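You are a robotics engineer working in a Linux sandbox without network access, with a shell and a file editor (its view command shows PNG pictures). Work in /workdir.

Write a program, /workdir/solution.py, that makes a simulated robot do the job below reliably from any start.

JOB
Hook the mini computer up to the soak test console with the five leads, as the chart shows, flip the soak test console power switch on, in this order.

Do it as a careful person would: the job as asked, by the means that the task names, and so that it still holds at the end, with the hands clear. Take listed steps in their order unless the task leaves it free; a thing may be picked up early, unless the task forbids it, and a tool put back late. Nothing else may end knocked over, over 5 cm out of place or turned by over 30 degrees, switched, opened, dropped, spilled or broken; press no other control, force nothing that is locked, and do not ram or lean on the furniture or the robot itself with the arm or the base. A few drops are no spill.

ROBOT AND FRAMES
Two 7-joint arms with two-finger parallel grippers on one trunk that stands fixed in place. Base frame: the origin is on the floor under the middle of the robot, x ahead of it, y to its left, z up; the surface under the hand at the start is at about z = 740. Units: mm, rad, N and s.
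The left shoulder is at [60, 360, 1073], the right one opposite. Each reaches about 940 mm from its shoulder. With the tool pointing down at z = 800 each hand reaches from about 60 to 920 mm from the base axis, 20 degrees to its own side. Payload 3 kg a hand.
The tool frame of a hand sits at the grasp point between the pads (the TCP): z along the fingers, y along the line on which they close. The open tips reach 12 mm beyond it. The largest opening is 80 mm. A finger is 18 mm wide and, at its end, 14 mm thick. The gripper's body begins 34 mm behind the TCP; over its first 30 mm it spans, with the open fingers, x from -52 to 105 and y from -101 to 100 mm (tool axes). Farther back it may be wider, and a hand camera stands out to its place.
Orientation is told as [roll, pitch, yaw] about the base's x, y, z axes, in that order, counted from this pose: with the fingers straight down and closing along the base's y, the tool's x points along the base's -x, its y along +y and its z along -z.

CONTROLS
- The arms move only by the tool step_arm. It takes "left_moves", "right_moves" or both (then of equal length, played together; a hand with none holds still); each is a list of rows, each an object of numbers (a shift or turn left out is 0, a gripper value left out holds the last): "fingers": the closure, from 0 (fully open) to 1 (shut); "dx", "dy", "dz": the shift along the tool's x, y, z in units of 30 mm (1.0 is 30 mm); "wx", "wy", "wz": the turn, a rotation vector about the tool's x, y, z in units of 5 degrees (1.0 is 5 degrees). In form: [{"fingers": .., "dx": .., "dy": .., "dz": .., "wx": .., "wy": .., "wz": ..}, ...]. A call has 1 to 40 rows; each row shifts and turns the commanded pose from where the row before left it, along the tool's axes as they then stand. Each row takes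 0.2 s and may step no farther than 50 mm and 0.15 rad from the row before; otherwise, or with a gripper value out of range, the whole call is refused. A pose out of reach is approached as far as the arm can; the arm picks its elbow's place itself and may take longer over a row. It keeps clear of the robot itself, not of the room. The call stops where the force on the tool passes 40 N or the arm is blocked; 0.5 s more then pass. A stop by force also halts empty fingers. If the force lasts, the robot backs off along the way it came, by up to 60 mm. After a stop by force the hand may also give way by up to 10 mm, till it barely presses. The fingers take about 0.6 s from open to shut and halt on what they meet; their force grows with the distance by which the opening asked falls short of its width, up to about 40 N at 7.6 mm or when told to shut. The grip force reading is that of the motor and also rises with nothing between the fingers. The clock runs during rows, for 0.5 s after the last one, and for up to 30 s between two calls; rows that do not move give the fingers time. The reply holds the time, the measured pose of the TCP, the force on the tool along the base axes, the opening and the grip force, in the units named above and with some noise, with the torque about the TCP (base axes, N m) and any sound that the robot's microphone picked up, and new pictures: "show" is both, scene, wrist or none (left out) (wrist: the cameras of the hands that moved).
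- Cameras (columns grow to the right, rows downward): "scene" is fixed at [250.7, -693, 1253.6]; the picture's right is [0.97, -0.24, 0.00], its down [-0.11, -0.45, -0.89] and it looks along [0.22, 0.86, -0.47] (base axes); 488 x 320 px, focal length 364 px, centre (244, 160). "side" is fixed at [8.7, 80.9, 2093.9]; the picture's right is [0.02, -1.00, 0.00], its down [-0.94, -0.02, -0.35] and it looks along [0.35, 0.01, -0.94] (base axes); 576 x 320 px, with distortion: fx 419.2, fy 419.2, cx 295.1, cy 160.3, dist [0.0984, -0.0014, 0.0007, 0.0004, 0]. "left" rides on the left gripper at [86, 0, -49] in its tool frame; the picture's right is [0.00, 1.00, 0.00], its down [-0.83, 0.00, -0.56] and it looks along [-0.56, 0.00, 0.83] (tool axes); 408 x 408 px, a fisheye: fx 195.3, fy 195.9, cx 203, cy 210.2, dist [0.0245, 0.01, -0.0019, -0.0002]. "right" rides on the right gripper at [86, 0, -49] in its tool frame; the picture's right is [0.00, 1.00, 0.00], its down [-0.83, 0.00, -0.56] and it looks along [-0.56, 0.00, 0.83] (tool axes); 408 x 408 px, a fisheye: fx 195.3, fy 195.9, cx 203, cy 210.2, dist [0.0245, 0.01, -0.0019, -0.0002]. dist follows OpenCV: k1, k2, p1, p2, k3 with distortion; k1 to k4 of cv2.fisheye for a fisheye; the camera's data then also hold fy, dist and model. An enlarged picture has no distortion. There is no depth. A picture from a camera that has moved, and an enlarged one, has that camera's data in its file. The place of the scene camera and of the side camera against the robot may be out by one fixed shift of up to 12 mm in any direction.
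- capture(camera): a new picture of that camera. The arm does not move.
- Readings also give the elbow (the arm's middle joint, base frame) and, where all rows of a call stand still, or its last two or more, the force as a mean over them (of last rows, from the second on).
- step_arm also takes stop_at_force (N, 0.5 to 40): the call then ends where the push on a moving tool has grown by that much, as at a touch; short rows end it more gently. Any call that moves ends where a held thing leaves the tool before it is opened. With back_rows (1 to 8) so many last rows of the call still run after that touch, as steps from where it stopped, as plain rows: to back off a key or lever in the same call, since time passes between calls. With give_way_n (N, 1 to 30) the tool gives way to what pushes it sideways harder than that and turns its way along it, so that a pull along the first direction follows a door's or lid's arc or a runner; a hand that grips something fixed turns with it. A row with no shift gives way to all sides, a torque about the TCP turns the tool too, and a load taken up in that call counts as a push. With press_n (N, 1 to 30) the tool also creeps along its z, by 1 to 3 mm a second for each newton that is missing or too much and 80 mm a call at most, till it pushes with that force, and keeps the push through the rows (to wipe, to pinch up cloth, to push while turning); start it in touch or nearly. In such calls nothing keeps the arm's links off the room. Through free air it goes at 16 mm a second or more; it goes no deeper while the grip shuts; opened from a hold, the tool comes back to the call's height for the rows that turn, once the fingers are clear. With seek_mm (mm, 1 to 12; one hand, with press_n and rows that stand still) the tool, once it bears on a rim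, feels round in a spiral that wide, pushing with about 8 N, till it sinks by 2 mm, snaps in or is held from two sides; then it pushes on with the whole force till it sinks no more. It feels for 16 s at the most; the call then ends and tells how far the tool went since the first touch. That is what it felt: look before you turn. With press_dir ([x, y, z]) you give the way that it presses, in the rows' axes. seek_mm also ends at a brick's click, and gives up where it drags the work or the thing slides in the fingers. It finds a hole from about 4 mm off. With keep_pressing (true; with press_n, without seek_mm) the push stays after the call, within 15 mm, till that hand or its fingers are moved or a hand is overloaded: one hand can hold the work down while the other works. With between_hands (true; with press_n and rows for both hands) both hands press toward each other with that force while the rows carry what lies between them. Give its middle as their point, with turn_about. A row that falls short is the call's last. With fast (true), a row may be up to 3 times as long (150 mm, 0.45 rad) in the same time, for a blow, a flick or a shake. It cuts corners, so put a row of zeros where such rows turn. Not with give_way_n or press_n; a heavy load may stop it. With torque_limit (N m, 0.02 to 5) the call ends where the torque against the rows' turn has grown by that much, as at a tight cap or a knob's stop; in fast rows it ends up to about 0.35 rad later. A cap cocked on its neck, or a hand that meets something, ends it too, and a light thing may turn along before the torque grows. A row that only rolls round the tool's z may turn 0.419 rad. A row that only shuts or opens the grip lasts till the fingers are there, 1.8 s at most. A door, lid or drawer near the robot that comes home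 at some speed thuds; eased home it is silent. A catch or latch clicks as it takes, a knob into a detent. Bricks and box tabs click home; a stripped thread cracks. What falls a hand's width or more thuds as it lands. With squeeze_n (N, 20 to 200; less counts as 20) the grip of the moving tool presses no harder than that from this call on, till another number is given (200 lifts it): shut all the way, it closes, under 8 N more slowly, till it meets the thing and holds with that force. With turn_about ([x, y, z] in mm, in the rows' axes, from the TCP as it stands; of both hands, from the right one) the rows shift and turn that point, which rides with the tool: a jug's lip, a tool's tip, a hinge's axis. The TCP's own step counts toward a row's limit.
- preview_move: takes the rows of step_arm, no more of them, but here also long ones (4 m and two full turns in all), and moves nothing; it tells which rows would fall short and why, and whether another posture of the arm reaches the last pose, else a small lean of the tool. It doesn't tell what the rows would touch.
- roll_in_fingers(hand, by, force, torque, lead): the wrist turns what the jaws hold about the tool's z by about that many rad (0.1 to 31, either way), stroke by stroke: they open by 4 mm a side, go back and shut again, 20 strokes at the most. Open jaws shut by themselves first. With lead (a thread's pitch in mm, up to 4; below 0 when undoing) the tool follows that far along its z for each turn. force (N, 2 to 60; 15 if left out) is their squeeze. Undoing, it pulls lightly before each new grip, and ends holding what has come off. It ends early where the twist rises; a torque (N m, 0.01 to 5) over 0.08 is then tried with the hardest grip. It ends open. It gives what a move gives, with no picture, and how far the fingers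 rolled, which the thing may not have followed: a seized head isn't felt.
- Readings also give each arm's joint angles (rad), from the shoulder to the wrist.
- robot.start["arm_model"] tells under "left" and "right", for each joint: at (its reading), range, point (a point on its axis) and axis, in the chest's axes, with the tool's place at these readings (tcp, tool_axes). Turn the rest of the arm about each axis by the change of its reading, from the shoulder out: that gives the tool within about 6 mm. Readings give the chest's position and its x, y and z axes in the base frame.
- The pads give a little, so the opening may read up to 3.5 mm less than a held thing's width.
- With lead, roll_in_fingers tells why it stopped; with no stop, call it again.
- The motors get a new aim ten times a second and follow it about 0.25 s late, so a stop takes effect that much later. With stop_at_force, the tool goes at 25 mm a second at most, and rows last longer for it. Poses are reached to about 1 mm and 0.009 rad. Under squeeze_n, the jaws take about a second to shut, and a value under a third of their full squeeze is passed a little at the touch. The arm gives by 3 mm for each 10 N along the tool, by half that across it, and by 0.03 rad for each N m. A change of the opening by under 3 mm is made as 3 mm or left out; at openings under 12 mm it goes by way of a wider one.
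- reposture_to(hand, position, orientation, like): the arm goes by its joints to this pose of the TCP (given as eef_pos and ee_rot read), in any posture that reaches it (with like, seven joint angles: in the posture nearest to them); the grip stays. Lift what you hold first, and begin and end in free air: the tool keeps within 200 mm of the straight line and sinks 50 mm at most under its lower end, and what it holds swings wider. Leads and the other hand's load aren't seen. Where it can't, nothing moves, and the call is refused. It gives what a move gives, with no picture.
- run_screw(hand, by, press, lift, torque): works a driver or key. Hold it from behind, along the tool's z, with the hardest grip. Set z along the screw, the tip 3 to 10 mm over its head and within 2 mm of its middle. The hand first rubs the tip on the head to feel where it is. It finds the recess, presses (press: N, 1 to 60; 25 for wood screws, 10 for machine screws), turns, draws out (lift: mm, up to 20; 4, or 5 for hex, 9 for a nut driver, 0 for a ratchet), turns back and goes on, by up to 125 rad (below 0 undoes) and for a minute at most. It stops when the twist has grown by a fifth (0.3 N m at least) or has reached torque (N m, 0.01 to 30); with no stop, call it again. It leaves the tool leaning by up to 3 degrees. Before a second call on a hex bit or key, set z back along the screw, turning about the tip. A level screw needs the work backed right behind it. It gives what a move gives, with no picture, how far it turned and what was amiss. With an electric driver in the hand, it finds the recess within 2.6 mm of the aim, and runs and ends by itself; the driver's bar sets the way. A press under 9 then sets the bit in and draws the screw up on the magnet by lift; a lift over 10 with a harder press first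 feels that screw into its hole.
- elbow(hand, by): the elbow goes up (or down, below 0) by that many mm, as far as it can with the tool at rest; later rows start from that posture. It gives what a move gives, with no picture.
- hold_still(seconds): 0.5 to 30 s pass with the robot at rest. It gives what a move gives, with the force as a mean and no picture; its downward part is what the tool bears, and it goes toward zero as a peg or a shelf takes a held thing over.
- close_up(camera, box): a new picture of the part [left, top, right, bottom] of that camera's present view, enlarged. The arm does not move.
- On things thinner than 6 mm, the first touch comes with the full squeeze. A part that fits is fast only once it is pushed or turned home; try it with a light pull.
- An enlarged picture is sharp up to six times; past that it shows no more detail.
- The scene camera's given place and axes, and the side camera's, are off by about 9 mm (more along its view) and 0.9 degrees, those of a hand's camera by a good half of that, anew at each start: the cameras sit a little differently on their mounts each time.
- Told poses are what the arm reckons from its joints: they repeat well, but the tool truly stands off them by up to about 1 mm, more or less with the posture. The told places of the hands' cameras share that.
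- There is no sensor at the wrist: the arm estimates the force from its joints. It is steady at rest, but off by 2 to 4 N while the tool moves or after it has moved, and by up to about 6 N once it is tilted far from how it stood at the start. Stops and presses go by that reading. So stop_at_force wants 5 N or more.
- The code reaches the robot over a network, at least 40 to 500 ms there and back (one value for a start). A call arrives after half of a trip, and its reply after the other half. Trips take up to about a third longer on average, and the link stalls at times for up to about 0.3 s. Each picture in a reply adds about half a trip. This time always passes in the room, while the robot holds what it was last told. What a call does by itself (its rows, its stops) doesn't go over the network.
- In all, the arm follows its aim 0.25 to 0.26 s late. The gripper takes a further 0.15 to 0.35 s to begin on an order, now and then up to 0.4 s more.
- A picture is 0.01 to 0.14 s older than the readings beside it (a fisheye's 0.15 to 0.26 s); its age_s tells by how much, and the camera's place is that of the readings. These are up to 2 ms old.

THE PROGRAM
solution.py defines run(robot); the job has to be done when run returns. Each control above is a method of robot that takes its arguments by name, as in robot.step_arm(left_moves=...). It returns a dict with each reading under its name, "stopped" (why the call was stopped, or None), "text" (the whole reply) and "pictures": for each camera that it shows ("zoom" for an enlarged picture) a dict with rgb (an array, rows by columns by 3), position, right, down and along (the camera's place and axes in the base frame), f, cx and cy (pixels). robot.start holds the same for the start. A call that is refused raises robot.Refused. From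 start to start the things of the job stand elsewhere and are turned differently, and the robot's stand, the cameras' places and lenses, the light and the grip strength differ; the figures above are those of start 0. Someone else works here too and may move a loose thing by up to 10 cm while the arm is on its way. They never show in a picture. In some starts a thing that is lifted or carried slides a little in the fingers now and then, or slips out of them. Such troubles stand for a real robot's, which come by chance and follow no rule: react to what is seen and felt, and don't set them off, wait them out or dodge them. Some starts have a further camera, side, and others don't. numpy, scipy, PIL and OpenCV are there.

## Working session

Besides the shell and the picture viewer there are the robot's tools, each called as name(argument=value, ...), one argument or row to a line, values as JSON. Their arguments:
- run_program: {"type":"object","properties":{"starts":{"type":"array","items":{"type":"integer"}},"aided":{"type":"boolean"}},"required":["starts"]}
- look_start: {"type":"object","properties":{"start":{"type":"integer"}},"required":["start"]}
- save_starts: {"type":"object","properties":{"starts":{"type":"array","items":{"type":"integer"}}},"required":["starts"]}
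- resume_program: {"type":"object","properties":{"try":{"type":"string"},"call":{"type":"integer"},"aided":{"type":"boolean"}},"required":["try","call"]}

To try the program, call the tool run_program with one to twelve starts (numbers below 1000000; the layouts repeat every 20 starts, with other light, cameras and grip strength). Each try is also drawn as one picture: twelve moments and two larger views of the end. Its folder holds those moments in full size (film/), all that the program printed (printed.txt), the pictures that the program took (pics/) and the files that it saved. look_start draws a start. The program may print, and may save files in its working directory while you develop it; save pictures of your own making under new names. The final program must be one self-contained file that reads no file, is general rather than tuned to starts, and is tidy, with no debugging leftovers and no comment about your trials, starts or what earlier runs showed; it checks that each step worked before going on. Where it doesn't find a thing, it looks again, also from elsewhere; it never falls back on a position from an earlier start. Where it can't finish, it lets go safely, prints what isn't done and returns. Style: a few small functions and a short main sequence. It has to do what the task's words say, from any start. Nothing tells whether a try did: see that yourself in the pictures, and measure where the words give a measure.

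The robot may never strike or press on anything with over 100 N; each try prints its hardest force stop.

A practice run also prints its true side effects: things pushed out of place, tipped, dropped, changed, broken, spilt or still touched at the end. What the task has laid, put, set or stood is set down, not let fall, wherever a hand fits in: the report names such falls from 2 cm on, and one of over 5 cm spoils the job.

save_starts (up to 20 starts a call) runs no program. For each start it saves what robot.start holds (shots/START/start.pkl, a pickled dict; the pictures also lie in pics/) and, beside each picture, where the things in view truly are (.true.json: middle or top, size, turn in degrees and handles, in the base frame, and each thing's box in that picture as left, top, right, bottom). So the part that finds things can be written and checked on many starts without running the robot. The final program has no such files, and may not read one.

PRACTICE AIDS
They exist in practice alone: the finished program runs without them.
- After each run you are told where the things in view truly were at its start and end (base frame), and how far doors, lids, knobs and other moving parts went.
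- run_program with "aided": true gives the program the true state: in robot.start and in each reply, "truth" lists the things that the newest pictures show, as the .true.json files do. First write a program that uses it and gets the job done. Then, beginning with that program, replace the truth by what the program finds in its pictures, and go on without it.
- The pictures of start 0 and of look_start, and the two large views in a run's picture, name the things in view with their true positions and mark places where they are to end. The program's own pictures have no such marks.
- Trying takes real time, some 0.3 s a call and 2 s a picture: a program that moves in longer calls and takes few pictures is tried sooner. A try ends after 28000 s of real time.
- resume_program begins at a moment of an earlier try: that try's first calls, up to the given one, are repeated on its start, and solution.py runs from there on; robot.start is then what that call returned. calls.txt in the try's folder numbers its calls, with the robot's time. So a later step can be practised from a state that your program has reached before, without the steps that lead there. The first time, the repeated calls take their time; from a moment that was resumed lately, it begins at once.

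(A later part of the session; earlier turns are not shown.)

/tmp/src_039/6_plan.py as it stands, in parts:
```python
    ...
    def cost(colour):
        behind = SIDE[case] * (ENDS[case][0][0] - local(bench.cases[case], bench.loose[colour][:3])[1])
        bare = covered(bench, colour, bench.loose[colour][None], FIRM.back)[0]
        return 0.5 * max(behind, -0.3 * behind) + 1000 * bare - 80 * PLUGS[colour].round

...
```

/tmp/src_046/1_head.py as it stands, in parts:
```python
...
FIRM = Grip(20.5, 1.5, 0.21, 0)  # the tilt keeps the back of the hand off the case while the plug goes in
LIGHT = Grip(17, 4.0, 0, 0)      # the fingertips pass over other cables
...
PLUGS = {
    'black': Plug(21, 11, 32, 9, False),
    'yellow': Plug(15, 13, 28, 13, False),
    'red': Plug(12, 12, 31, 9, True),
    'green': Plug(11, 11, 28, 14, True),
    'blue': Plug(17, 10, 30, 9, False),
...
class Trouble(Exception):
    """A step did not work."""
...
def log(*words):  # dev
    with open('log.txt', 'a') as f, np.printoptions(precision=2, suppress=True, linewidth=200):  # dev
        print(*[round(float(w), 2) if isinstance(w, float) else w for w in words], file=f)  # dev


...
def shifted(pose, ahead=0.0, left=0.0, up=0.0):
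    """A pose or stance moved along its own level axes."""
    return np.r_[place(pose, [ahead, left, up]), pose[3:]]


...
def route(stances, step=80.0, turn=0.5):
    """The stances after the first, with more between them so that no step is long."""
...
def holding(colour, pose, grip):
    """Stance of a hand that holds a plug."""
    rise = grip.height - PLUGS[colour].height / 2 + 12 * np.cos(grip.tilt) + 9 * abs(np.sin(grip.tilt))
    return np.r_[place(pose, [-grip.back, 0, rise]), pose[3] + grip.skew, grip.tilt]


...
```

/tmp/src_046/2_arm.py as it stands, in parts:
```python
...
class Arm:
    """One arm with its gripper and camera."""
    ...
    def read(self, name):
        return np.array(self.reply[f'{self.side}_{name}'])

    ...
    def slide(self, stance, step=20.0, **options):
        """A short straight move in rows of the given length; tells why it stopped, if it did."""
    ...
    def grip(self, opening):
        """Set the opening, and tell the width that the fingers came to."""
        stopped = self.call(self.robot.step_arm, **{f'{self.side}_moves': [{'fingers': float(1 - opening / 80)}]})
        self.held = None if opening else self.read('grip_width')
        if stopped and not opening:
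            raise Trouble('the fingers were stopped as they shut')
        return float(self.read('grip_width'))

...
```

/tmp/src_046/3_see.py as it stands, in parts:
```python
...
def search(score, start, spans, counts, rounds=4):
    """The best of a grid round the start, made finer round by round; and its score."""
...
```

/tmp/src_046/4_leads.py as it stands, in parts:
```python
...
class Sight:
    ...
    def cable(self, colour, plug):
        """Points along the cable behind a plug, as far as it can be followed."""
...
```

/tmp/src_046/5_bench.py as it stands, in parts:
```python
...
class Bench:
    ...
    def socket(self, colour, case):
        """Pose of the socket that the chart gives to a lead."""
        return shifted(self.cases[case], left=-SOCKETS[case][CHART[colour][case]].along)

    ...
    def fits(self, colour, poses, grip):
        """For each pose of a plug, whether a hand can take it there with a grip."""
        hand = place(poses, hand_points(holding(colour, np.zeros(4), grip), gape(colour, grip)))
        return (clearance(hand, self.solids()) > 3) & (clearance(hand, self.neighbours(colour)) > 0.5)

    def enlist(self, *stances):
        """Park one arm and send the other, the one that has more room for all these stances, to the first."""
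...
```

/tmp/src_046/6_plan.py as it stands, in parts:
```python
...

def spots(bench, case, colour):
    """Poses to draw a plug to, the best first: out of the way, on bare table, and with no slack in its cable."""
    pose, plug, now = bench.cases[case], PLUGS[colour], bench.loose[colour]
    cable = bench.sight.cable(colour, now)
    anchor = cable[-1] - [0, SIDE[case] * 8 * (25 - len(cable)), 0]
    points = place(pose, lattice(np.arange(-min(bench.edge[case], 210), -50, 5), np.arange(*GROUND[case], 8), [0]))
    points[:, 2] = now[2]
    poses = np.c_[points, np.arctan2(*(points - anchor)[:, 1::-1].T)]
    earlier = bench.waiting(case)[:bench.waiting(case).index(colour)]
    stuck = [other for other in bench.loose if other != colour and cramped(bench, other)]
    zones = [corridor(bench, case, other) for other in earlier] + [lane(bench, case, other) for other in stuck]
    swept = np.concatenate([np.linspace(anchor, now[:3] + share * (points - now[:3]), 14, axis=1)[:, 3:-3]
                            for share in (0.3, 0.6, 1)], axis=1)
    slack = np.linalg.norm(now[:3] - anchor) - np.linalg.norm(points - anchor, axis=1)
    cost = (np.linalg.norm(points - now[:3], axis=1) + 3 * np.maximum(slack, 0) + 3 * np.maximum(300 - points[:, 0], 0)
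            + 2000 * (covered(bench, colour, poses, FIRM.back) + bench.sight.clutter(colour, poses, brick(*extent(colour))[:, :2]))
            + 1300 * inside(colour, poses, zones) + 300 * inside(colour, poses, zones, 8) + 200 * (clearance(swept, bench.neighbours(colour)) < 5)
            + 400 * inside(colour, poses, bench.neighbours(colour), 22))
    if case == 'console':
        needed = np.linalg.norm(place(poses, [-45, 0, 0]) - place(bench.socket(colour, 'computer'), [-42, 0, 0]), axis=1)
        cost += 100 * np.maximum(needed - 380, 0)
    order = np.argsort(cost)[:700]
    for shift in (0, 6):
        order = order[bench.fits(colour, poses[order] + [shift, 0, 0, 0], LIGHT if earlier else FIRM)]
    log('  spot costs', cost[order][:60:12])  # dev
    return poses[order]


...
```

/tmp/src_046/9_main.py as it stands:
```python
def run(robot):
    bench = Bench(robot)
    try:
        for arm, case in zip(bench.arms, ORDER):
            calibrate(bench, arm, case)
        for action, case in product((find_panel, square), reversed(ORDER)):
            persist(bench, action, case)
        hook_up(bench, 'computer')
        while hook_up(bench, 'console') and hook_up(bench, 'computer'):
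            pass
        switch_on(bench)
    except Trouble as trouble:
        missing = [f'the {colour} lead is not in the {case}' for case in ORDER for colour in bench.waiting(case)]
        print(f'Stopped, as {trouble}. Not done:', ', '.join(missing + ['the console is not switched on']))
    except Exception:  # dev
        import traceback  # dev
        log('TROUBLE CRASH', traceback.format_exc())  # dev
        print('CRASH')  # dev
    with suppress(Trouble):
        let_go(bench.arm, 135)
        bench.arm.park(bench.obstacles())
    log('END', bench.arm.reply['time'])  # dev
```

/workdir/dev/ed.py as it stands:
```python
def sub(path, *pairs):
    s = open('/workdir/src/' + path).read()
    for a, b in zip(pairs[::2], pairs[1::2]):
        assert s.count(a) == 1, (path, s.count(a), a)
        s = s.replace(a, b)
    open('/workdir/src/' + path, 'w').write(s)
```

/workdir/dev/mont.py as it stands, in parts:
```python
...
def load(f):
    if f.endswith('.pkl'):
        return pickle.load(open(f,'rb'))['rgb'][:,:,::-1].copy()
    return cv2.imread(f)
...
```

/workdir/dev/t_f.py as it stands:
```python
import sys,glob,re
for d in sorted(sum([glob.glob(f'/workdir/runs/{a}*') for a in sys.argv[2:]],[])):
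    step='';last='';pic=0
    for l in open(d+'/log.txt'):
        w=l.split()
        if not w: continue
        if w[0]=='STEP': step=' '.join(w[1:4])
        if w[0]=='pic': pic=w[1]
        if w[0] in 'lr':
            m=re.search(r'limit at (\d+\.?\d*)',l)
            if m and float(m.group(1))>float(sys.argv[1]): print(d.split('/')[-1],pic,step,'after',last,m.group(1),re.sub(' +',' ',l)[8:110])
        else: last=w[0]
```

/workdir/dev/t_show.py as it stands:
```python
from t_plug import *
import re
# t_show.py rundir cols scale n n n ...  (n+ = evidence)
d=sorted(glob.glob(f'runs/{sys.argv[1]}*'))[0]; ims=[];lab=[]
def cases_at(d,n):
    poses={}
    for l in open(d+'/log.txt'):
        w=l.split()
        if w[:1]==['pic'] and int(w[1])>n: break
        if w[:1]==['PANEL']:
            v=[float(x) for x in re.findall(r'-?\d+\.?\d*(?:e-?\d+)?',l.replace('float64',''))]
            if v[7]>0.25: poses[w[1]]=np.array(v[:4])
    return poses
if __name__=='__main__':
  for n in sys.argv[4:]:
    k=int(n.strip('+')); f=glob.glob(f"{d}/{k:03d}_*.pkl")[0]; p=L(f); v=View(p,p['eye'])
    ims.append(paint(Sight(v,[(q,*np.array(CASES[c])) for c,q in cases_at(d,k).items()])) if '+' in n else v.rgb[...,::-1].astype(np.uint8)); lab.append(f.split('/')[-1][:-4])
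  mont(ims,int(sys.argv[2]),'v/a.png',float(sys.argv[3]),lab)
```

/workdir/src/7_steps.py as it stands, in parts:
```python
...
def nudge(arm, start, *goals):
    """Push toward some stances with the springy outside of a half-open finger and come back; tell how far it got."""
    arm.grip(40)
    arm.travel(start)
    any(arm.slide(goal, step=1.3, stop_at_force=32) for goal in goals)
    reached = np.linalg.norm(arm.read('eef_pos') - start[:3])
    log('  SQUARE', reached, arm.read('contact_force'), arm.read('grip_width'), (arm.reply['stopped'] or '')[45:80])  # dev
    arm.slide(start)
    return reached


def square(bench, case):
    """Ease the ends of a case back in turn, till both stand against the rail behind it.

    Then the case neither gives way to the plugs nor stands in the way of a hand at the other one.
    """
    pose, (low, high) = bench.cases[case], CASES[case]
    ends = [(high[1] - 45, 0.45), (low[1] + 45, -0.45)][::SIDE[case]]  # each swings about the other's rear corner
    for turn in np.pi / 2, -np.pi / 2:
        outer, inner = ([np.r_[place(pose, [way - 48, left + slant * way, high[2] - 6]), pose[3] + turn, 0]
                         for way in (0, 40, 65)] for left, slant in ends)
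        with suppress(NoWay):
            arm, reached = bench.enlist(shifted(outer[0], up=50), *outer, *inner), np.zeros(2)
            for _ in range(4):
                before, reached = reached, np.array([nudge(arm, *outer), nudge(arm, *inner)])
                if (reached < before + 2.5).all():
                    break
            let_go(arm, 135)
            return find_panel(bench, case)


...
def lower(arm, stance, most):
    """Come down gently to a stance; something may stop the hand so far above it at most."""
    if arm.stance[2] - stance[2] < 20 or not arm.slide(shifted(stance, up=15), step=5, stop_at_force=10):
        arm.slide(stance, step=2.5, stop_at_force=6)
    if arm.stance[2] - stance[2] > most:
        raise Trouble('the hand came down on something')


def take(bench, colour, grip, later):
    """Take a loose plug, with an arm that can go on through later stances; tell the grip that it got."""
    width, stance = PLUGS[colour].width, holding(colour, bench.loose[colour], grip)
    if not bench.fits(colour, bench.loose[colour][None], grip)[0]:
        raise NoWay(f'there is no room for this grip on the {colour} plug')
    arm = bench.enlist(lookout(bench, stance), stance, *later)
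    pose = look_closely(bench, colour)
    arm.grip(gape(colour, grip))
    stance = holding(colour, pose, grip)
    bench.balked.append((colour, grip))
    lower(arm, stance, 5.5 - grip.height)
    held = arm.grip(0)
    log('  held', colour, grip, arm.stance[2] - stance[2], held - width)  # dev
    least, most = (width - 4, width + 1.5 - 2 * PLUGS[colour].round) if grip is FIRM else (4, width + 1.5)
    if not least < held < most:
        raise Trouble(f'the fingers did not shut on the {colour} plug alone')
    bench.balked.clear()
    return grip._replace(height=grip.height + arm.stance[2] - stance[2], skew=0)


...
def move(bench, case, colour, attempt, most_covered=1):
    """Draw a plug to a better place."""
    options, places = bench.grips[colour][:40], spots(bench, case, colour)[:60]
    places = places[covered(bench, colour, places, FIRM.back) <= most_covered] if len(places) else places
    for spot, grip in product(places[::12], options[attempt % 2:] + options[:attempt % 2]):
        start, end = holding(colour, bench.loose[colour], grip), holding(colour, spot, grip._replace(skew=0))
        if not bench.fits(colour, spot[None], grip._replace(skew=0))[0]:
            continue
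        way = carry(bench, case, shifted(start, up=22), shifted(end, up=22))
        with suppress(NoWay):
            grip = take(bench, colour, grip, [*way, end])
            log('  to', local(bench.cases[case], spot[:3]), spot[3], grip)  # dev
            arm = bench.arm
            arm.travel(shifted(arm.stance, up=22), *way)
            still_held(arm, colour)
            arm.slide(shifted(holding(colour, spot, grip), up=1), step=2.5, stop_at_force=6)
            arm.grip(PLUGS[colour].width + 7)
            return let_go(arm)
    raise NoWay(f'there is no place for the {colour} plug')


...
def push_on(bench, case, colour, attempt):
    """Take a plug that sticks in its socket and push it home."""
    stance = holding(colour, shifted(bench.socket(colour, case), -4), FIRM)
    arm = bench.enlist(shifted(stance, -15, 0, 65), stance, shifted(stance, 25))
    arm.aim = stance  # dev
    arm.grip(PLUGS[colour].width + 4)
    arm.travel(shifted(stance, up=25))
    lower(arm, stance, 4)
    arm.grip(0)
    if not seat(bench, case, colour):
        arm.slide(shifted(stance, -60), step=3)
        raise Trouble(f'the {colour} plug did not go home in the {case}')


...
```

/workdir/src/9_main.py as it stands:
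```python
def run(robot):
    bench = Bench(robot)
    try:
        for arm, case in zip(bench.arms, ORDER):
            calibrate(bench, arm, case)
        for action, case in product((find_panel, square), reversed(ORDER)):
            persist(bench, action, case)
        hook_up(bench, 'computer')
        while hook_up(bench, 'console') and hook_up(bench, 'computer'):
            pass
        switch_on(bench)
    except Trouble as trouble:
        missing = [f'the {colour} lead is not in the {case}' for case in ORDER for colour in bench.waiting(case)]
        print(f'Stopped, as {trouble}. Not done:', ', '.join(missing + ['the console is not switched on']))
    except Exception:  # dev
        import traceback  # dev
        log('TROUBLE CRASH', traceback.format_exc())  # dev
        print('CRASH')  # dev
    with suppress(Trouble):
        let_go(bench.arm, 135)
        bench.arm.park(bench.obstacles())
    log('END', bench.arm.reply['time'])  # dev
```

View /workdir/v/a.png

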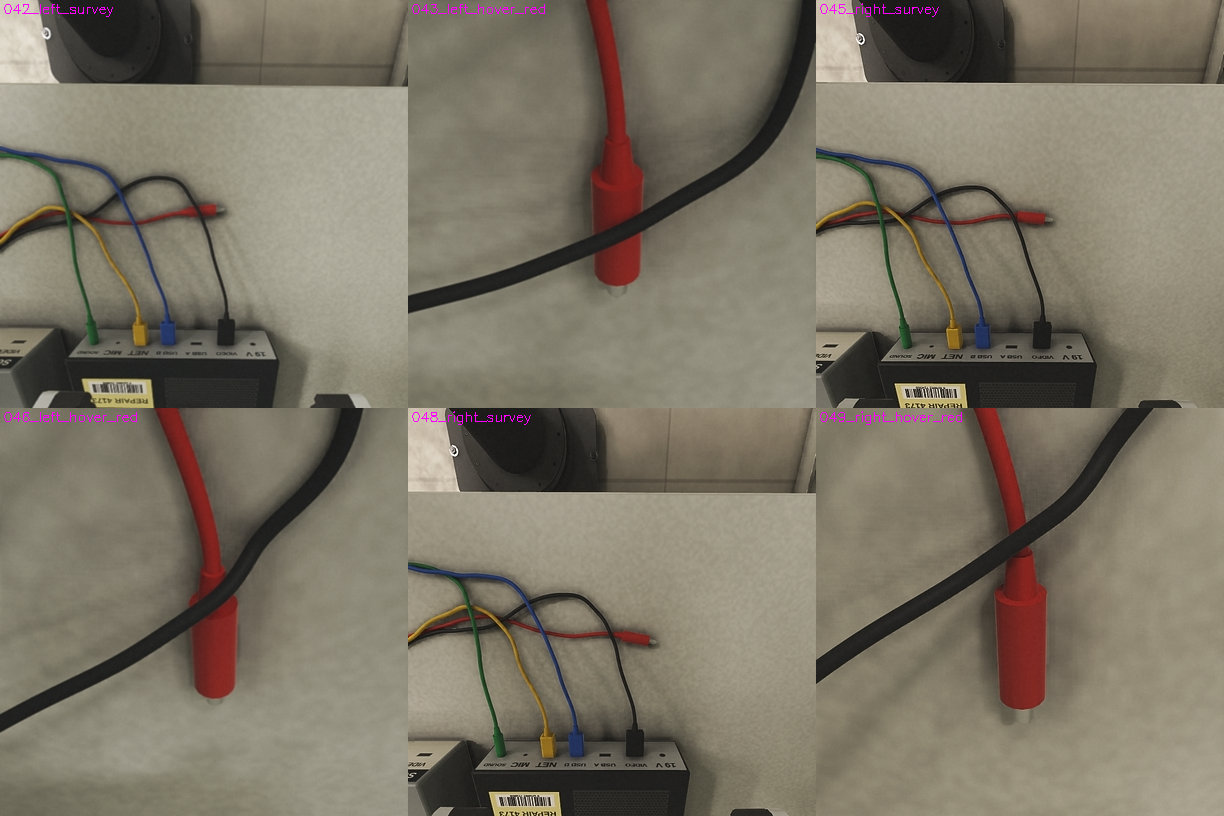

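```bash
cd /workdir; cat > dev/t_grasp.py <<'E'
import sys,glob,re,numpy as np
rows=[]
for d in sorted(sum([glob.glob(f'/workdir/runs/{a}*') for a in sys.argv[1:]],[])):
    L=open(d+'/log.txt').read().splitlines(); pic=0
    for i,l in enumerate(L):
        w=l.split()
        if w and w[0]=='pic': pic=w[1]
        if w and w[0]=='hover': colour=w[1]
        if w and (w[0]=='held' or 'as they shut' in l):
            def p(l):
                v=re.findall(r'\[(.*?)\]',l); return [np.array(x.split(),float) for x in v[:3]]
            pos,rot,F=p(L[i-2]); pos2,_,F2=p(L[i-1])
            t=-rot[1]; tips=pos[2]-740-12*np.cos(t)-9*abs(np.sin(t))
            m=re.search(r'back=(\S+), height=(?:np.float64\()?([\d.]+)\)?, tilt=(\S+), skew=(\S+)\) (\S+) (\S+)',l)
            h=float(m[2]) if m else np.nan
            rows.append((d[-3:],pic,colour,m[1] if m else '?',h,round(tips,1),F[2],round(pos2[2]-pos[2],1),F2[2],m[6] if m else 'STOP','TROUBLE' in L[i+1]))
a=np.array([r[5]-r[4] for r in rows]); print(len(a),np.nanpercentile(a,[1,10,50,90,97]))
for r in rows:
    if r[5]-r[4]>1.2 or r[-1] or abs(r[7])>1.2 or r[-2]=='STOP' or abs(r[8])>8: print(*r)
E
python dev/t_grasp.py 046
```

```text
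322 [-0.6886 -0.204   0.2     0.8     1.5088]
121 40 red 17 4.0 5.2 2.4 6.9 6.4 -10.0 True
121 43 red 20.5 1.5 3.6 3.5 0.2 3.2 -1.9 False
121 78 blue 20.5 1.5 3.7 2.0 0.1 0.6 -1.0 False
122 25 yellow 20.5 1.5 4.0 2.0 -0.1 3.3 -1.0 False
122 70 red 20.5 1.5 2.8 2.1 0.0 2.1 -1.5 False
124 21 green 20.5 1.5 2.7 -0.7 0.3 0.0 -1.8 False
125 66 black 20.5 1.5 3.6 3.3 0.0 3.7 -1.1 False
125 73 red 20.5 1.5 3.3 2.6 0.2 3.1 -1.7 False
127 58 black 20.5 1.5 2.9 1.8 -1.1 0.9 -0.9 False
130 81 black 20.5 1.5 3.8 0.3 0.1 0.1 -1.1 False
132 61 black -3 4.0 4.6 1.3 1.3 2.1 -1.0 False
132 71 red 20.5 1.5 3.7 1.9 -0.1 3.2 -1.4 False
133 54 blue ? nan 3.9 2.1 0.3 -0.2 STOP False
135 67 red 20.5 1.5 3.9 2.1 -0.1 2.1 -1.8 False
137 72 yellow -3 3.66 5.1 1.2 0.2 1.4 -0.9 False
138 72 black 20.5 1.5 3.1 2.7 -0.1 3.4 -1.0 False
139 43 red ? nan 6.2 6.0 3.3 2.0 STOP False
139 46 red 20.5 1.5 4.5 2.5 0.1 3.1 -1.4 False
139 77 red -3 3.34 2.7 -0.3 0.3 0.0 -8.0 True
```

```bash
cd /workdir; n=$(grep -n "STEP move red console 5 " runs/046_start130/log.txt | cut -d: -f1); sed -n "$((n-8)),$((n+62))p" runs/046_start130/log.txt | grep -v "^    [lr] \|empty\|seated\|offer\|way att\|swing\|fit z" | sed -E 's/ +/ /g' | cut -c1-170; grep -n "STEP" runs/046_start130/log.txt | tail -12
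```

```text
 pic 102 survey
 seen red [-109.65 -88.03 -1.13 0.76] [-165.17 -0.26 -1.59 0.3 ] [-150.57 -27.18 -1.31 0.3 ] [ 0.66 -0.04 1. 0.01]
 seen yellow [-111.17 -217.41 -1.32 0.75] [-138.86 -152.32 -1.57 0.16] [-151.02 -126. -1.57 0.15] [-0.36 -1.55 -0.5 -0.02]
 seen blue [-193.62 -193.75 -1.54 0.82] [-193.21 50.08 -2.04 0.2 ] [-194.36 14.75 -2.1 0.17] [-0.14 -1.39 0. 0.01]
 seen green [-157.88 -140.21 -1.41 0.73] [-185.01 -47.79 -1.79 0.27] [-178.19 -71.72 -1.59 0.26] [-0.27 -0.69 0.5 -0.01]
 covered red [0.01]
STEP plug_in red console 4 1174.0
STEP move red console 5 1174.0
 spot costs [ 28.47 143.5 222.2 407.35 510.1 ]
 pic 103 hover_red
 hover red [ 2.4 -0.22 0. ] 0.01 0.95 truly [-1.74 0.2 1. 0. ]
 held red Grip(back=12, height=4.0, tilt=0, skew=0) 0.0 -1.6
 to [-114.58 -92. -36. ] -1.29 Grip(back=12, height=np.float64(4.0), tilt=0, skew=0)
 pic 104 panel
PANEL console [498.62 81.33 782. 0. ] moved [ 0.32 -0.07 0. ] 0.5034211 right
 pic 105 survey
 seen red [-114.26 -90.32 -1.15 0.76] [-166.94 -6.09 -1.6 0.31] [-151.01 -31.82 -1.31 0.3 ] [ 0.45 -0.17 1. -0. ]
 seen yellow [-111.96 -218.02 -1.36 0.75] [-146.27 -53.29 -1.1 0.17] [-141.37 -147.68 -1.58 0.16] [-0.87 -0.97 -0.5 0.02]
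 seen blue [-193.62 -193.98 -1.52 0.83] [-193.9 48.84 -2.05 0.2 ] [-194.94 18.49 -2.11 0.18] [-0.49 -1.68 0. -0.02]
 seen green [-158.28 -140.41 -1.41 0.73] [-184.32 -53.29 -1.74 0.27] [-176.36 -79.44 -1.58 0.24] [ 0.46 -0.73 0.5 -0.01]
 covered red [0.02]
STEP plug_in red console 5 1199.5
STEP move red console 6 1199.5
 spot costs [ 20.95 143.07 214.92 382.56 528.33]
 pic 106 hover_red
 hover red [2.75 0.16 0. ] 0.01 0.94 truly [-2.3 -0.32 1. -0.01]
 held red Grip(back=17, height=4.0, tilt=0, skew=0) 0.0 -1.6
 to [-109.58 -92. -36. ] -1.27 Grip(back=17, height=np.float64(4.0), tilt=0, skew=0)
2203:STEP plug_in red console 20 1577.8
2204:STEP move red console 21 1577.8
2244:STEP plug_in red console 21 1603.5
2245:STEP move red console 22 1603.5
2285:STEP plug_in red console 22 1629.4
2334:STEP stage yellow console 0 1668.0
2373:STEP plug_in yellow console 0 1692.7
2423:STEP move green console 1 1735.6
2464:STEP stage blue console 0 1763.8
2512:STEP plug_in blue console 0 1801.9
2560:STEP stage green console 0 1839.8
2603:STEP plug_in green console 0 1868.9
```

```bash
cd /workdir; f=runs/046_start137/log.txt; n=$(grep -n "pic 43 " $f | cut -d: -f1); sed -n "$((n-1)),$((n+150))p" $f | sed -E 's/ q \[[^]]*\]//; s/ +/ /g' | grep -v "empty\|seated\|offer\|way att\|repo\|swing\|fit z\|seen\|hold\|survey" | cut -c1-150 | head -48; python dev/t_show.py 046_start137 4 0.75 43 44 48 52 2>&1 | tail -3; cp v/a.png v/b.png; python dev/t_show.py 046_start130 4 0.75 41 43 44 45 47 51 52 53
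```

```text
 pic 43 held_black
 socket [6.53 1.03 0. ] 0.8212557 in hand [-1.84 0.37 3. 0.01]
 r step 567.9 [463.2 283.1 791.3] [ 0. -0.21 0.01] F [-0.3 -2. -0.6] w 20.4 
 r step 573.0 [473.5 283.3 791. ] [-0.01 -0.2 0.01] F [-2.2 -0.4 -0.4] w 20.4 stopped in row 22 (right hand): the force on the tool changed by as much
 pushed 22 [-2.33 1.25 -0.61] [-2.2 -0.4 -0.4] []
 r step 576.7 [475. 283.3 790.7] [-0.01 -0.21 0.01] F [ 1.9 1.3 -0.8] w 20.4 stopped in row 16 (right hand): the force on the tool changed by as much 
 pushed 34 [-0.83 1.24 -0.91] [ 1.9 1.3 -0.8] []
 r step 577.4 [474.8 283.2 790.5] [ 0. -0.21 0.01] F [ 5.9 3. -3.3] w 20.4 
 r step 590.2 [477.6 284.3 791.3] [-0.01 -0.18 -0.04] F [-1. -4. 0.6] w 20.2 stopped in row 3 (right hand): it sank and bears again, or is held from t
 SEEK [ 4.61 1.19 -0.31] 0], [0.0, 1.0, 0.0], [0.0, 0.0, 1.0]] stops so far: 6, the hardest at 44 N stopped in row 3 (right hand): it sank and bears a
 r step 593.8 [477.7 284.5 791.4] [-0.01 -0.17 -0.04] F [-2.1 -1.2 -1.3] w 20.2 stopped in row 15 (right hand): the force on the tool changed by as mu
 pushed 34 [ 1.88 2.42 -0.21] [-2.1 -1.2 -1.3] []
 r step 596.0 [476.1 283.7 791.3] [-0.02 -0.18 -0.04] F [-0.3 -0.8 -0.5] w 20.2 stopped in row 8 (right hand): the force on the tool changed by as muc
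 r step 596.8 [476.1 283.7 791.3] [-0.02 -0.17 -0.04] F [-0.3 -2.3 -2.4] w 20.2 
 r step 597.9 [476.4 284.6 791.1] [-0.02 -0.17 -0.03] F [ 0.9 -1. -1.9] w 25.2 
 r step 599.7 [476.6 284.8 820.6] [-0.02 -0.17 -0.03] F [ 0.6 -1.2 -1.6] w 25.2 
 r step 603.6 [393.7 255.4 981.9] [0. 0.2 0. ] F [-0.2 -1.9 -0.7] w 80.0 
 pic 44 panel
PANEL computer [495. 314.92 782. 0.01] moved [-1.12 -1.27 0. ] 0.50152355 right
STEP push_on black computer 0 619.8
 l step 629.3 [455.7 280.8 856.2] [ 0. -0.21 0.01] F [ 0.6 1.4 -0.7] w 25.0 
 l step 631.8 [470.8 280.4 806.7] [ 0. -0.21 0.01] F [1.2 0.5 1.6] w 25.0 
 l step 633.7 [470.8 280.7 797.5] [ 0. -0.21 0.01] F [0.1 0.6 4. ] w 25.0 stopped in row 6 (left hand): the force on the tool changed by as much as wa
TROUBLE the hand came down on something
 l step 635.1 [470.3 280.2 873.4] [ 0. -0.21 0.01] F [-1.1 2. 0.7] w 25.0 
 pic 48 panel
PANEL computer [495.01 314.92 782. 0.01] moved [ 0.01 -0. 0. ] 0.5172462 right
 l step 661.1 [391.3 383.5 982.1] [ 0. 0.2 -0. ] F [ 1.3 -0.1 -1.5] w 79.9 
STEP push_on black computer 1 668.9
 r step 673.8 [456.1 279.9 856.6] [-0. -0.21 0.01] F [ 1.3 -0.9 -1.5] w 25.3 
 r step 675.7 [471. 280.4 806.2] [-0. -0.21 0.01] F [ 0.4 -2. -0.6] w 25.3 
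 r step 677.6 [471.2 281. 797.2] [-0. -0.21 0.01] F [ 0.8 -2.4 0.4] w 25.3 stopped in row 6 (right hand): the force on the tool changed by as much as 
TROUBLE the hand came down on something
 r step 679.0 [471.6 280.3 874. ] [-0. -0.21 0.01] F [ 0.6 -1.6 -1.3] w 25.3 
 pic 52 panel
PANEL computer [494.5 317.48 782. 0.02] moved [-0.48 2.57 0. ] 0.5168049 left
```

View /workdir/v/b.png

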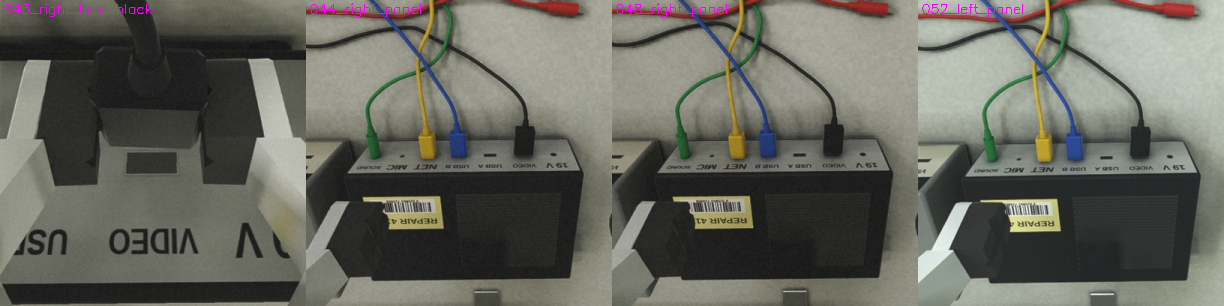

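View /workdir/v/a.png

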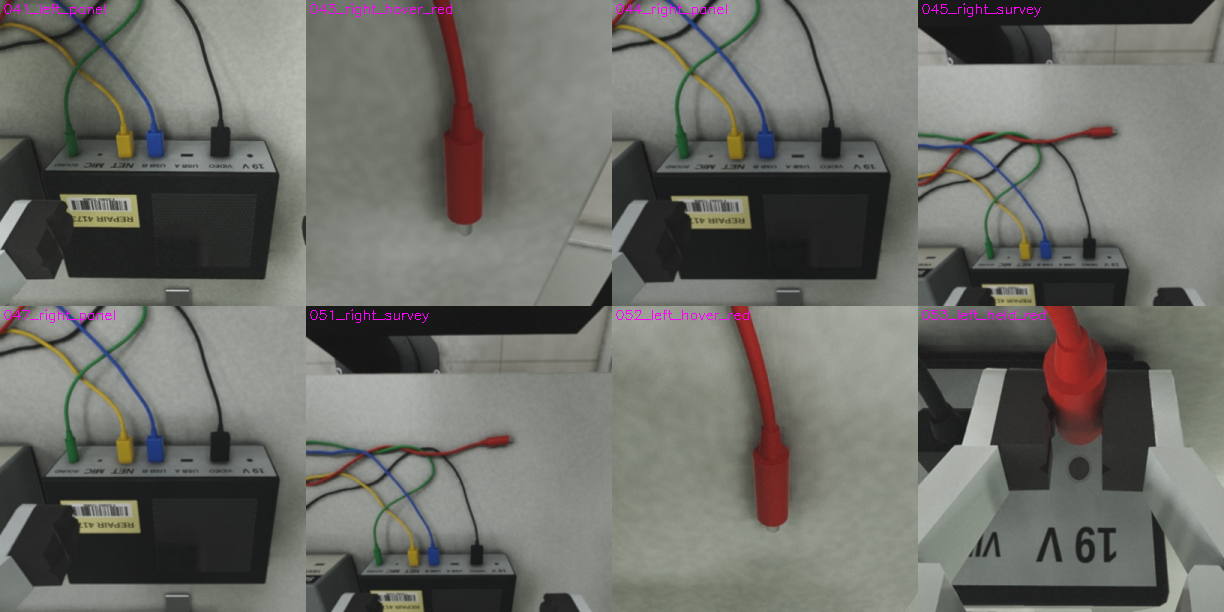

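```bash
cd /workdir; python - <<'E'
import glob,pickle
last=None
for f in sorted(glob.glob('runs/046_start130/[0-9]*_*.pkl')):
    d=pickle.load(open(f,'rb'))
    t=[(x['centre'],x['yaw']) for x in d['truth'] or [] if x['name'].startswith('black') and 'plug' in x['name'] and x['centre'][1]>300 and x['centre'][2]>775]
    if t and t!=last: print(f.split('/')[-1],t); last=t
E
grep -n "pushed\|STEP plug_in\|SEEK" runs/046_start130/log.txt | sed -n 1,40p | cut -c1-130; python dev/t_f.py 39 046 | grep -v "SQUARE\|after way" | cut -c1-150
```

```text
040_left_held_black.pkl [([440.0, 344.0, 781.0], -90.0)]
041_left_panel.pkl [([481.0, 343.0, 781.0], -90.0)]
054_left_panel.pkl [([481.0, 343.0, 781.0], -88.0)]
058_left_panel.pkl [([481.0, 343.0, 781.0], -89.0)]
079_right_panel.pkl [([481.0, 343.0, 781.0], -90.0)]
082_right_held_black.pkl [([481.0, 343.0, 781.0], -89.0)]
086_right_panel.pkl [([481.0, 343.0, 781.0], -88.0)]
089_right_panel.pkl [([481.0, 342.0, 781.0], -88.0)]
092_right_panel.pkl [([481.0, 342.0, 781.0], -87.0)]
110_right_panel.pkl [([481.0, 342.0, 781.0], -86.0)]
140_right_panel.pkl [([481.0, 341.0, 781.0], -86.0)]
143_right_panel.pkl [([481.0, 341.0, 781.0], -85.0)]
266:STEP plug_in green computer 0 235.9
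315:STEP plug_in green computer 1 270.2
352:  pushed 22 [ 2.9  -1.29  0.29] [-2.4 -0.4 -1.7] ['heard: snap']
423:STEP plug_in yellow computer 0 356.7
452:  pushed 22 [ 2.53 -0.76  0.19] [-1.6  0.7  0.3] ['heard: snap']
524:STEP plug_in blue computer 0 437.4
559:  pushed 22 [0.89 0.1  0.09] [-0.3 -0.9 -0.3] ['heard: snap']
582:STEP plug_in black computer 0 485.1
630:STEP plug_in black computer 1 519.6
662:  pushed 22 [ 0.09 -0.37 -0.81] [-1.4 -0.2 -0.2] ['heard: snap']
730:STEP plug_in red computer 0 602.8
823:STEP plug_in red computer 1 677.6
859:  pushed 22 [ 5.27 -1.59  0.19] [-2.8 -1.   0. ] ['heard: snap']
1028:STEP plug_in black console 0 828.6
1242:STEP plug_in black console 1 972.0
1271:  pushed 22 [-0.04 -0.73  0.2 ] [ 0.3 -1.9 -1.6] ['heard: snap']
1383:STEP plug_in red console 0 1073.4
1424:STEP plug_in red console 1 1098.2
1465:STEP plug_in red console 2 1123.4
1506:STEP plug_in red console 3 1149.0
1547:STEP plug_in red console 4 1174.0
1588:STEP plug_in red console 5 1199.5
1629:STEP plug_in red console 6 1224.4
1670:STEP plug_in red console 7 1249.4
1711:STEP plug_in red console 8 1274.5
1752:STEP plug_in red console 9 1299.8
1793:STEP plug_in red console 10 1325.2
1834:STEP plug_in red console 11 1350.9
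1875:STEP plug_in red console 12 1375.9
1916:STEP plug_in red console 13 1401.2
1957:STEP plug_in red console 14 1426.1
1998:STEP plug_in red console 15 1451.7
2039:STEP plug_in red console 16 1477.2
2080:STEP plug_in red console 17 1502.6
2121:STEP plug_in red console 18 1527.3
2162:STEP plug_in red console 19 1552.7
2203:STEP plug_in red console 20 1577.8
2244:STEP plug_in red console 21 1603.5
2285:STEP plug_in red console 22 1629.4
2310:  pushed 22 [ 3.39 -0.87  0.09] [-0.2 -1.1 -1.2] ['heard: snap']
046_start133 54 move blue console after hover 40 774.7 [ 323.9 -159.3 756.2] [-0.01 0. -1.38] F [-1.9 0. -0.2] w 15.8 q [ 0.33 0.88 0.75 1.98 -0.96 0.
046_start137 108 stage blue console after to 40 1254.5 [ 367. -153.1 757.1] [-0. -0. -1.25] F [0.1 0.9 0.6] w 19.9 q [ 0.82 0.69 0.2 1.99 -0.26 0.49 -
046_start139 43 stage red computer after hover 94 539.9 [446.1 254.6 761.5] [-0.01 0. 1.65] F [2.3 2.1 2. ] w 2.4 q [ 0.61 0.38 -0.22 2.65 0.58 0.14 1
```

```bash
cd /workdir; for s in 122 124 130 139; do f=runs/046_start$s/log.txt; echo == $s; grep -B4 -A3 "TROUBLE.*held thing left" $f | sed -E 's/ q \[[^]]*\]//; s/ +/ /g; s/; the commanded.*now the//; s/stopped \((left|right) hand\)//' | grep -v "TROUBLE\|^--" | cut -c1-120; done; grep -c "not where it was seen" runs/04[6]*/log.txt runs/034*/log.txt | grep -v ":0"
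```

```text
== 122
 r step 1069.6 [339.6 -82. 756.4] [-0. -0.21 -1.7 ] F [-1.4 0.3 2.1] w 18.9 
 r step 1071.1 [339.6 -82. 756.4] [-0. -0.21 -1.7 ] F [-1.6 0.3 2.1] w 10.5 
 held red Grip(back=20.5, height=1.5, tilt=0.21, skew=0) 0.0 -1.5
 r repo 1072.8 [337.4 -78.1 816.6] [-0. -0.21 -1.69] F [-1.7 0.3 0.9] w 0.0 : the held thing left the tool measured one 
 r step 1074.3 [337.4 -78.1 816.5] [-0. -0.21 -1.69] F [-1.6 0.3 1.2] w 10.0 
 r step 1075.8 [337.3 -78.9 875.7] [ 0. -0.21 -1.69] F [-2.4 0.2 0.1] w 10.0 
 offer right 0.63
== 124
 l step 660.5 [498.2 433.3 755.6] [ 0. -0.21 1.79] F [ 0.7 -1. -0.1] w 18.8 
 l step 661.8 [498.2 433.2 755.7] [ 0. -0.21 1.8 ] F [ 1.2 -0.9 0.9] w 10.6 
 held red Grip(back=20.5, height=1.5, tilt=0.21, skew=0) 0.0 -1.4
 l repo 663.5 [500.4 429.2 816.3] [ 0. -0.21 1.78] F [-0.4 -1.1 -0.9] w 0.0 : the held thing left the tool measured one 
 l step 664.8 [500.5 429.3 816.2] [ 0. -0.21 1.78] F [-0.4 -1.1 -1. ] w 10.0 
 l step 666.1 [500.2 429.8 874.9] [ 0. -0.21 1.78] F [ 2. 0.4 -2.2] w 10.0 
 offer left 0.86
 held green Grip(back=17, height=4.0, tilt=0, skew=0) 0.0 -1.6
 to [-162.43 -196. -36.5 ] -1.37 Grip(back=17, height=np.float64(4.0), tilt=0, skew=0)
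 l repo 1103.1 [461.9 26.5 777.6] [ 0. 0. -1.29] F [ 1.6 -0.8 -3.4] w 9.4 
 l repo 1104.6 [483.7 -45.7 778.3] [ 0. 0. -1.37] F [ 1.2 -2.3 -2.7] w 0.0 : the held thing left the tool measured one 
 l step 1105.9 [483.5 -45.7 778.3] [ 0. 0. -1.37] F [ 1.1 -2.3 -2.7] w 10.0 
 l step 1107.6 [483.5 -44.8 874.4] [ 0. 0. -1.37] F [ 1.1 -1.5 -1.4] w 10.0 
 offer left 1.16
== 130
 l step 248.5 [396.3 469.5 755.5] [-0. -0.21 1.37] F [-1.6 -1.2 0. ] w 9.5 
 held green Grip(back=20.5, height=1.5, tilt=0.21, skew=0) 0.0 -1.5
 l repo 249.7 [397.3 469.2 817. ] [ 0. -0.21 1.4 ] F [-0.4 -0.7 -1.6] w 0.6 
 l repo 250.3 [397.5 469.2 817. ] [ 0. -0.21 1.4 ] F [-0.4 -0.8 -1.6] w 0.0 : the held thing left the tool measured one 
 l step 251.5 [397.5 469.2 817. ] [ 0. -0.21 1.39] F [-0.4 -0.8 -1.5] w 10.1 
 l step 252.7 [397.5 469. 874.7] [ 0. -0.21 1.39] F [-0.7 0.8 -1. ] w 10.1 
 offer left 0.42
 l step 628.9 [308. 358.4 755.4] [ 0. -0.21 1.61] F [-0.2 -0.9 1.1] w 18.5 
 l step 630.0 [308. 358.5 755.3] [ 0. -0.21 1.61] F [-0.1 -0.9 1.2] w 10.6 
 held red Grip(back=20.5, height=1.5, tilt=0.21, skew=0) 0.0 -1.4
 l repo 631.8 [308.8 354.2 816.5] [ 0. -0.21 1.6 ] F [-1.5 -2.2 -0.8] w 0.0 : the held thing left the tool measured one 
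 l step 633.0 [308.9 354.2 816.5] [ 0. -0.21 1.6 ] F [-1.5 -2.2 -0.9] w 10.1 
 l step 634.2 [309.3 354.6 875.4] [ 0. -0.21 1.6 ] F [-1.9 -1.6 -1.8] w 10.1 
 offer left 0.42
== 139
 l step 585.8 [450.5 285.5 758.2] [-0.01 -0.21 1.51] F [0.8 1.2 3.1] w 10.6 
 held red Grip(back=20.5, height=1.5, tilt=0.21, skew=0) 2.99 -1.4
 l repo 587.4 [450.7 283.9 816. ] [ 0. -0.21 1.48] F [ 1.6 0.5 -0.4] w 10.6 
 l repo 589.1 [480. 288.8 815.5] [-0. -0.2 0.99] F [-1. 2. -1.1] w 0.0 : the held thing left the tool measured one ['hea
 l step 590.1 [479.3 288.9 815.5] [-0. -0.2 0.99] F [-0.2 2. -1.4] w 9.9 
 l step 591.3 [479.2 289.5 874.9] [-0. -0.2 0.99] F [-0.7 1.3 -0.1] w 9.9 
 offer left 0.74
 l step 656.3 [430.4 303.1 755.5] [ 0. -0.21 1.65] F [0.1 0.6 1.2] w 18.7 
 l step 657.5 [430.5 303.1 755.5] [ 0. -0.21 1.65] F [0.1 0.6 1.2] w 10.6 
 held red Grip(back=20.5, height=1.5, tilt=0.21, skew=0) 0.0 -1.4
 l repo 659.1 [433. 304.5 804.2] [-0. -0.22 1.64] F [ 0.3 1. -0.1] w 0.0 : the held thing left the tool measured one 
 l step 660.3 [433.6 304.9 803.8] [-0. -0.22 1.64] F [0.6 1.3 0.7] w 9.9 
 l step 661.7 [433.3 304.2 875.2] [-0. -0.21 1.64] F [ 0.6 1.4 -0.2] w 9.9 
 offer left 0.74
runs/034_start101/log.txt:36
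runs/034_start115/log.txt:10
runs/034_start117/log.txt:4
```

```bash
cd /workdir; for r in 028 031 034 046; do echo $r $(cat runs/${r}_*/log.txt | grep -cE "^  held (red|green)") round grasps, $(cat runs/${r}_*/log.txt | grep -cE "^  held (blue|black|yellow)") flat; cat runs/${r}_*/log.txt | grep TROUBLE | cut -c1-95 | sed -E 's/(left|right) (arm|hand)/X/g' | sort | uniq -c | sort -rn | grep -i "slip\|left the tool"; done; grep -il "slip\|slid" runs/046_start139/*.txt; grep -i "slip\|slid" runs/046_start139/printed.txt | head -3
```

```text
028 101 round grasps, 114 flat
031 96 round grasps, 135 flat
034 113 round grasps, 200 flat
046 151 round grasps, 169 flat
      7 TROUBLE the X was stopped: stopped (X): the held thing left the tool; the comman
      1 TROUBLE the X was stopped: stopped (X): the held thing left the tool; the comm
```

```bash
cd /workdir; python - <<'E'
import sys
sys.path.insert(0,'dev')
from ed import sub
sub('7_steps.py',
"""    if arm.stance[2] - stance[2] > most:
        raise Trouble('the hand came down on something')
""","""    if arm.read('eef_pos')[2] - stance[2] > most:
        raise Trouble('the hand came down on something')
""",
"    lower(arm, stance, 5.5 - grip.height)\n",
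"    lower(arm, stance, (5 if PLUGS[colour].round else 6) - grip.height)  # the fingertips must reach below its middle\n",
"    return grip._replace(height=grip.height + arm.stance[2] - stance[2], skew=0)",
"    return grip._replace(height=grip.height + arm.read('eef_pos')[2] - stance[2], skew=0)",
"spots(bench, case, colour)[:60]","spots(bench, case, colour, 12 * min(attempt, 3) - 12)[:60]",
"    stance = holding(colour, shifted(bench.socket(colour, case), -4), FIRM)\n",
"    stance = holding(colour, shifted(bench.socket(colour, case), -4, (0, 2.5, -2.5)[attempt % 3]), FIRM)\n",
"""            arm, reached = bench.enlist(shifted(outer[0], up=50), *outer, *inner), np.zeros(2)
""","""            arm, reached = bench.enlist(shifted(outer[0], up=50), *outer, *inner), np.zeros(2)
            arm.grip(40)
            lower(arm, outer[0], 4)
""",
"""    arm.grip(40)
    arm.travel(start)
""","""    arm.travel(start)
""",
"""    arm.slide(start)
    return reached""","""    arm.slide(start)
    arm.grip(40)
    return reached""")
sub('6_plan.py',
'''def spots(bench, case, colour):
    """Poses to draw a plug to, the best first: out of the way, on bare table, and with no slack in its cable."""''',
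'''def spots(bench, case, colour, least):
    """Poses so far off at least to draw a plug to, the best first: out of the way, bare, with no slack in its cable."""''',
"""    points[:, 2] = now[2]
""","""    points[:, 2] = now[2]
    points = points[np.linalg.norm(points - now[:3], axis=1) > least]
""",
"""    order = np.argsort(cost)[:700]
    for shift in (0, 6):
        order = order[bench.fits(colour, poses[order] + [shift, 0, 0, 0], LIGHT if earlier else FIRM)]
""","""    order, grip = np.argsort(cost)[:700], LIGHT if earlier else FIRM
    for shift in (0, 6):
        order = order[bench.fits(colour, poses[order] + [shift, 0, 0, 0], grip)]
    for turn in (-0.2, 0.2):  # its cable may turn it when it is let go
        cost[order] += 60 * ~bench.fits(colour, poses[order] + [3, 0, 0, turn], grip)
    order = order[np.argsort(cost[order])]
""")
E
grep -n "spots(" dev/*.py | cut -c1-120; cat > dev/main_drop.py <<'E'

_travel, _chance, _dropped = Arm.travel, None, set()


def travel(arm, *stances):
    """Dev only: let some plugs fall on their way to the socket."""
    frame = sys._getframe(1)
    if frame.f_code.co_name == 'plug_in' and arm.held:
        key = frame.f_locals['colour'], frame.f_locals['case']
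        if key not in _dropped:
            _dropped.add(key)
            if _chance.random() < 0.4:
                way = route([arm.stance, *stances])
                k = len(way) - int(min(_chance.integers(0, 4), len(way) - 1))
                _travel(arm, *way[:k])
                log('DROP', key, k, len(way))
                arm.grip(arm.held + 8)
                raise Trouble('dropped on purpose')
    _travel(arm, *stances)


Arm.travel = travel
_run = run


def run(robot):
    global _chance
    _chance = np.random.default_rng(int(abs(robot.start['left_eef_pos'][0] * 10 + robot.start['right_eef_pos'][1] * 1000)))
    _run(robot)
E
cat src/9_main.py dev/main_drop.py > /tmp/m.py; bash dev/build.sh /tmp/m.py
```

```text
(no output)
```

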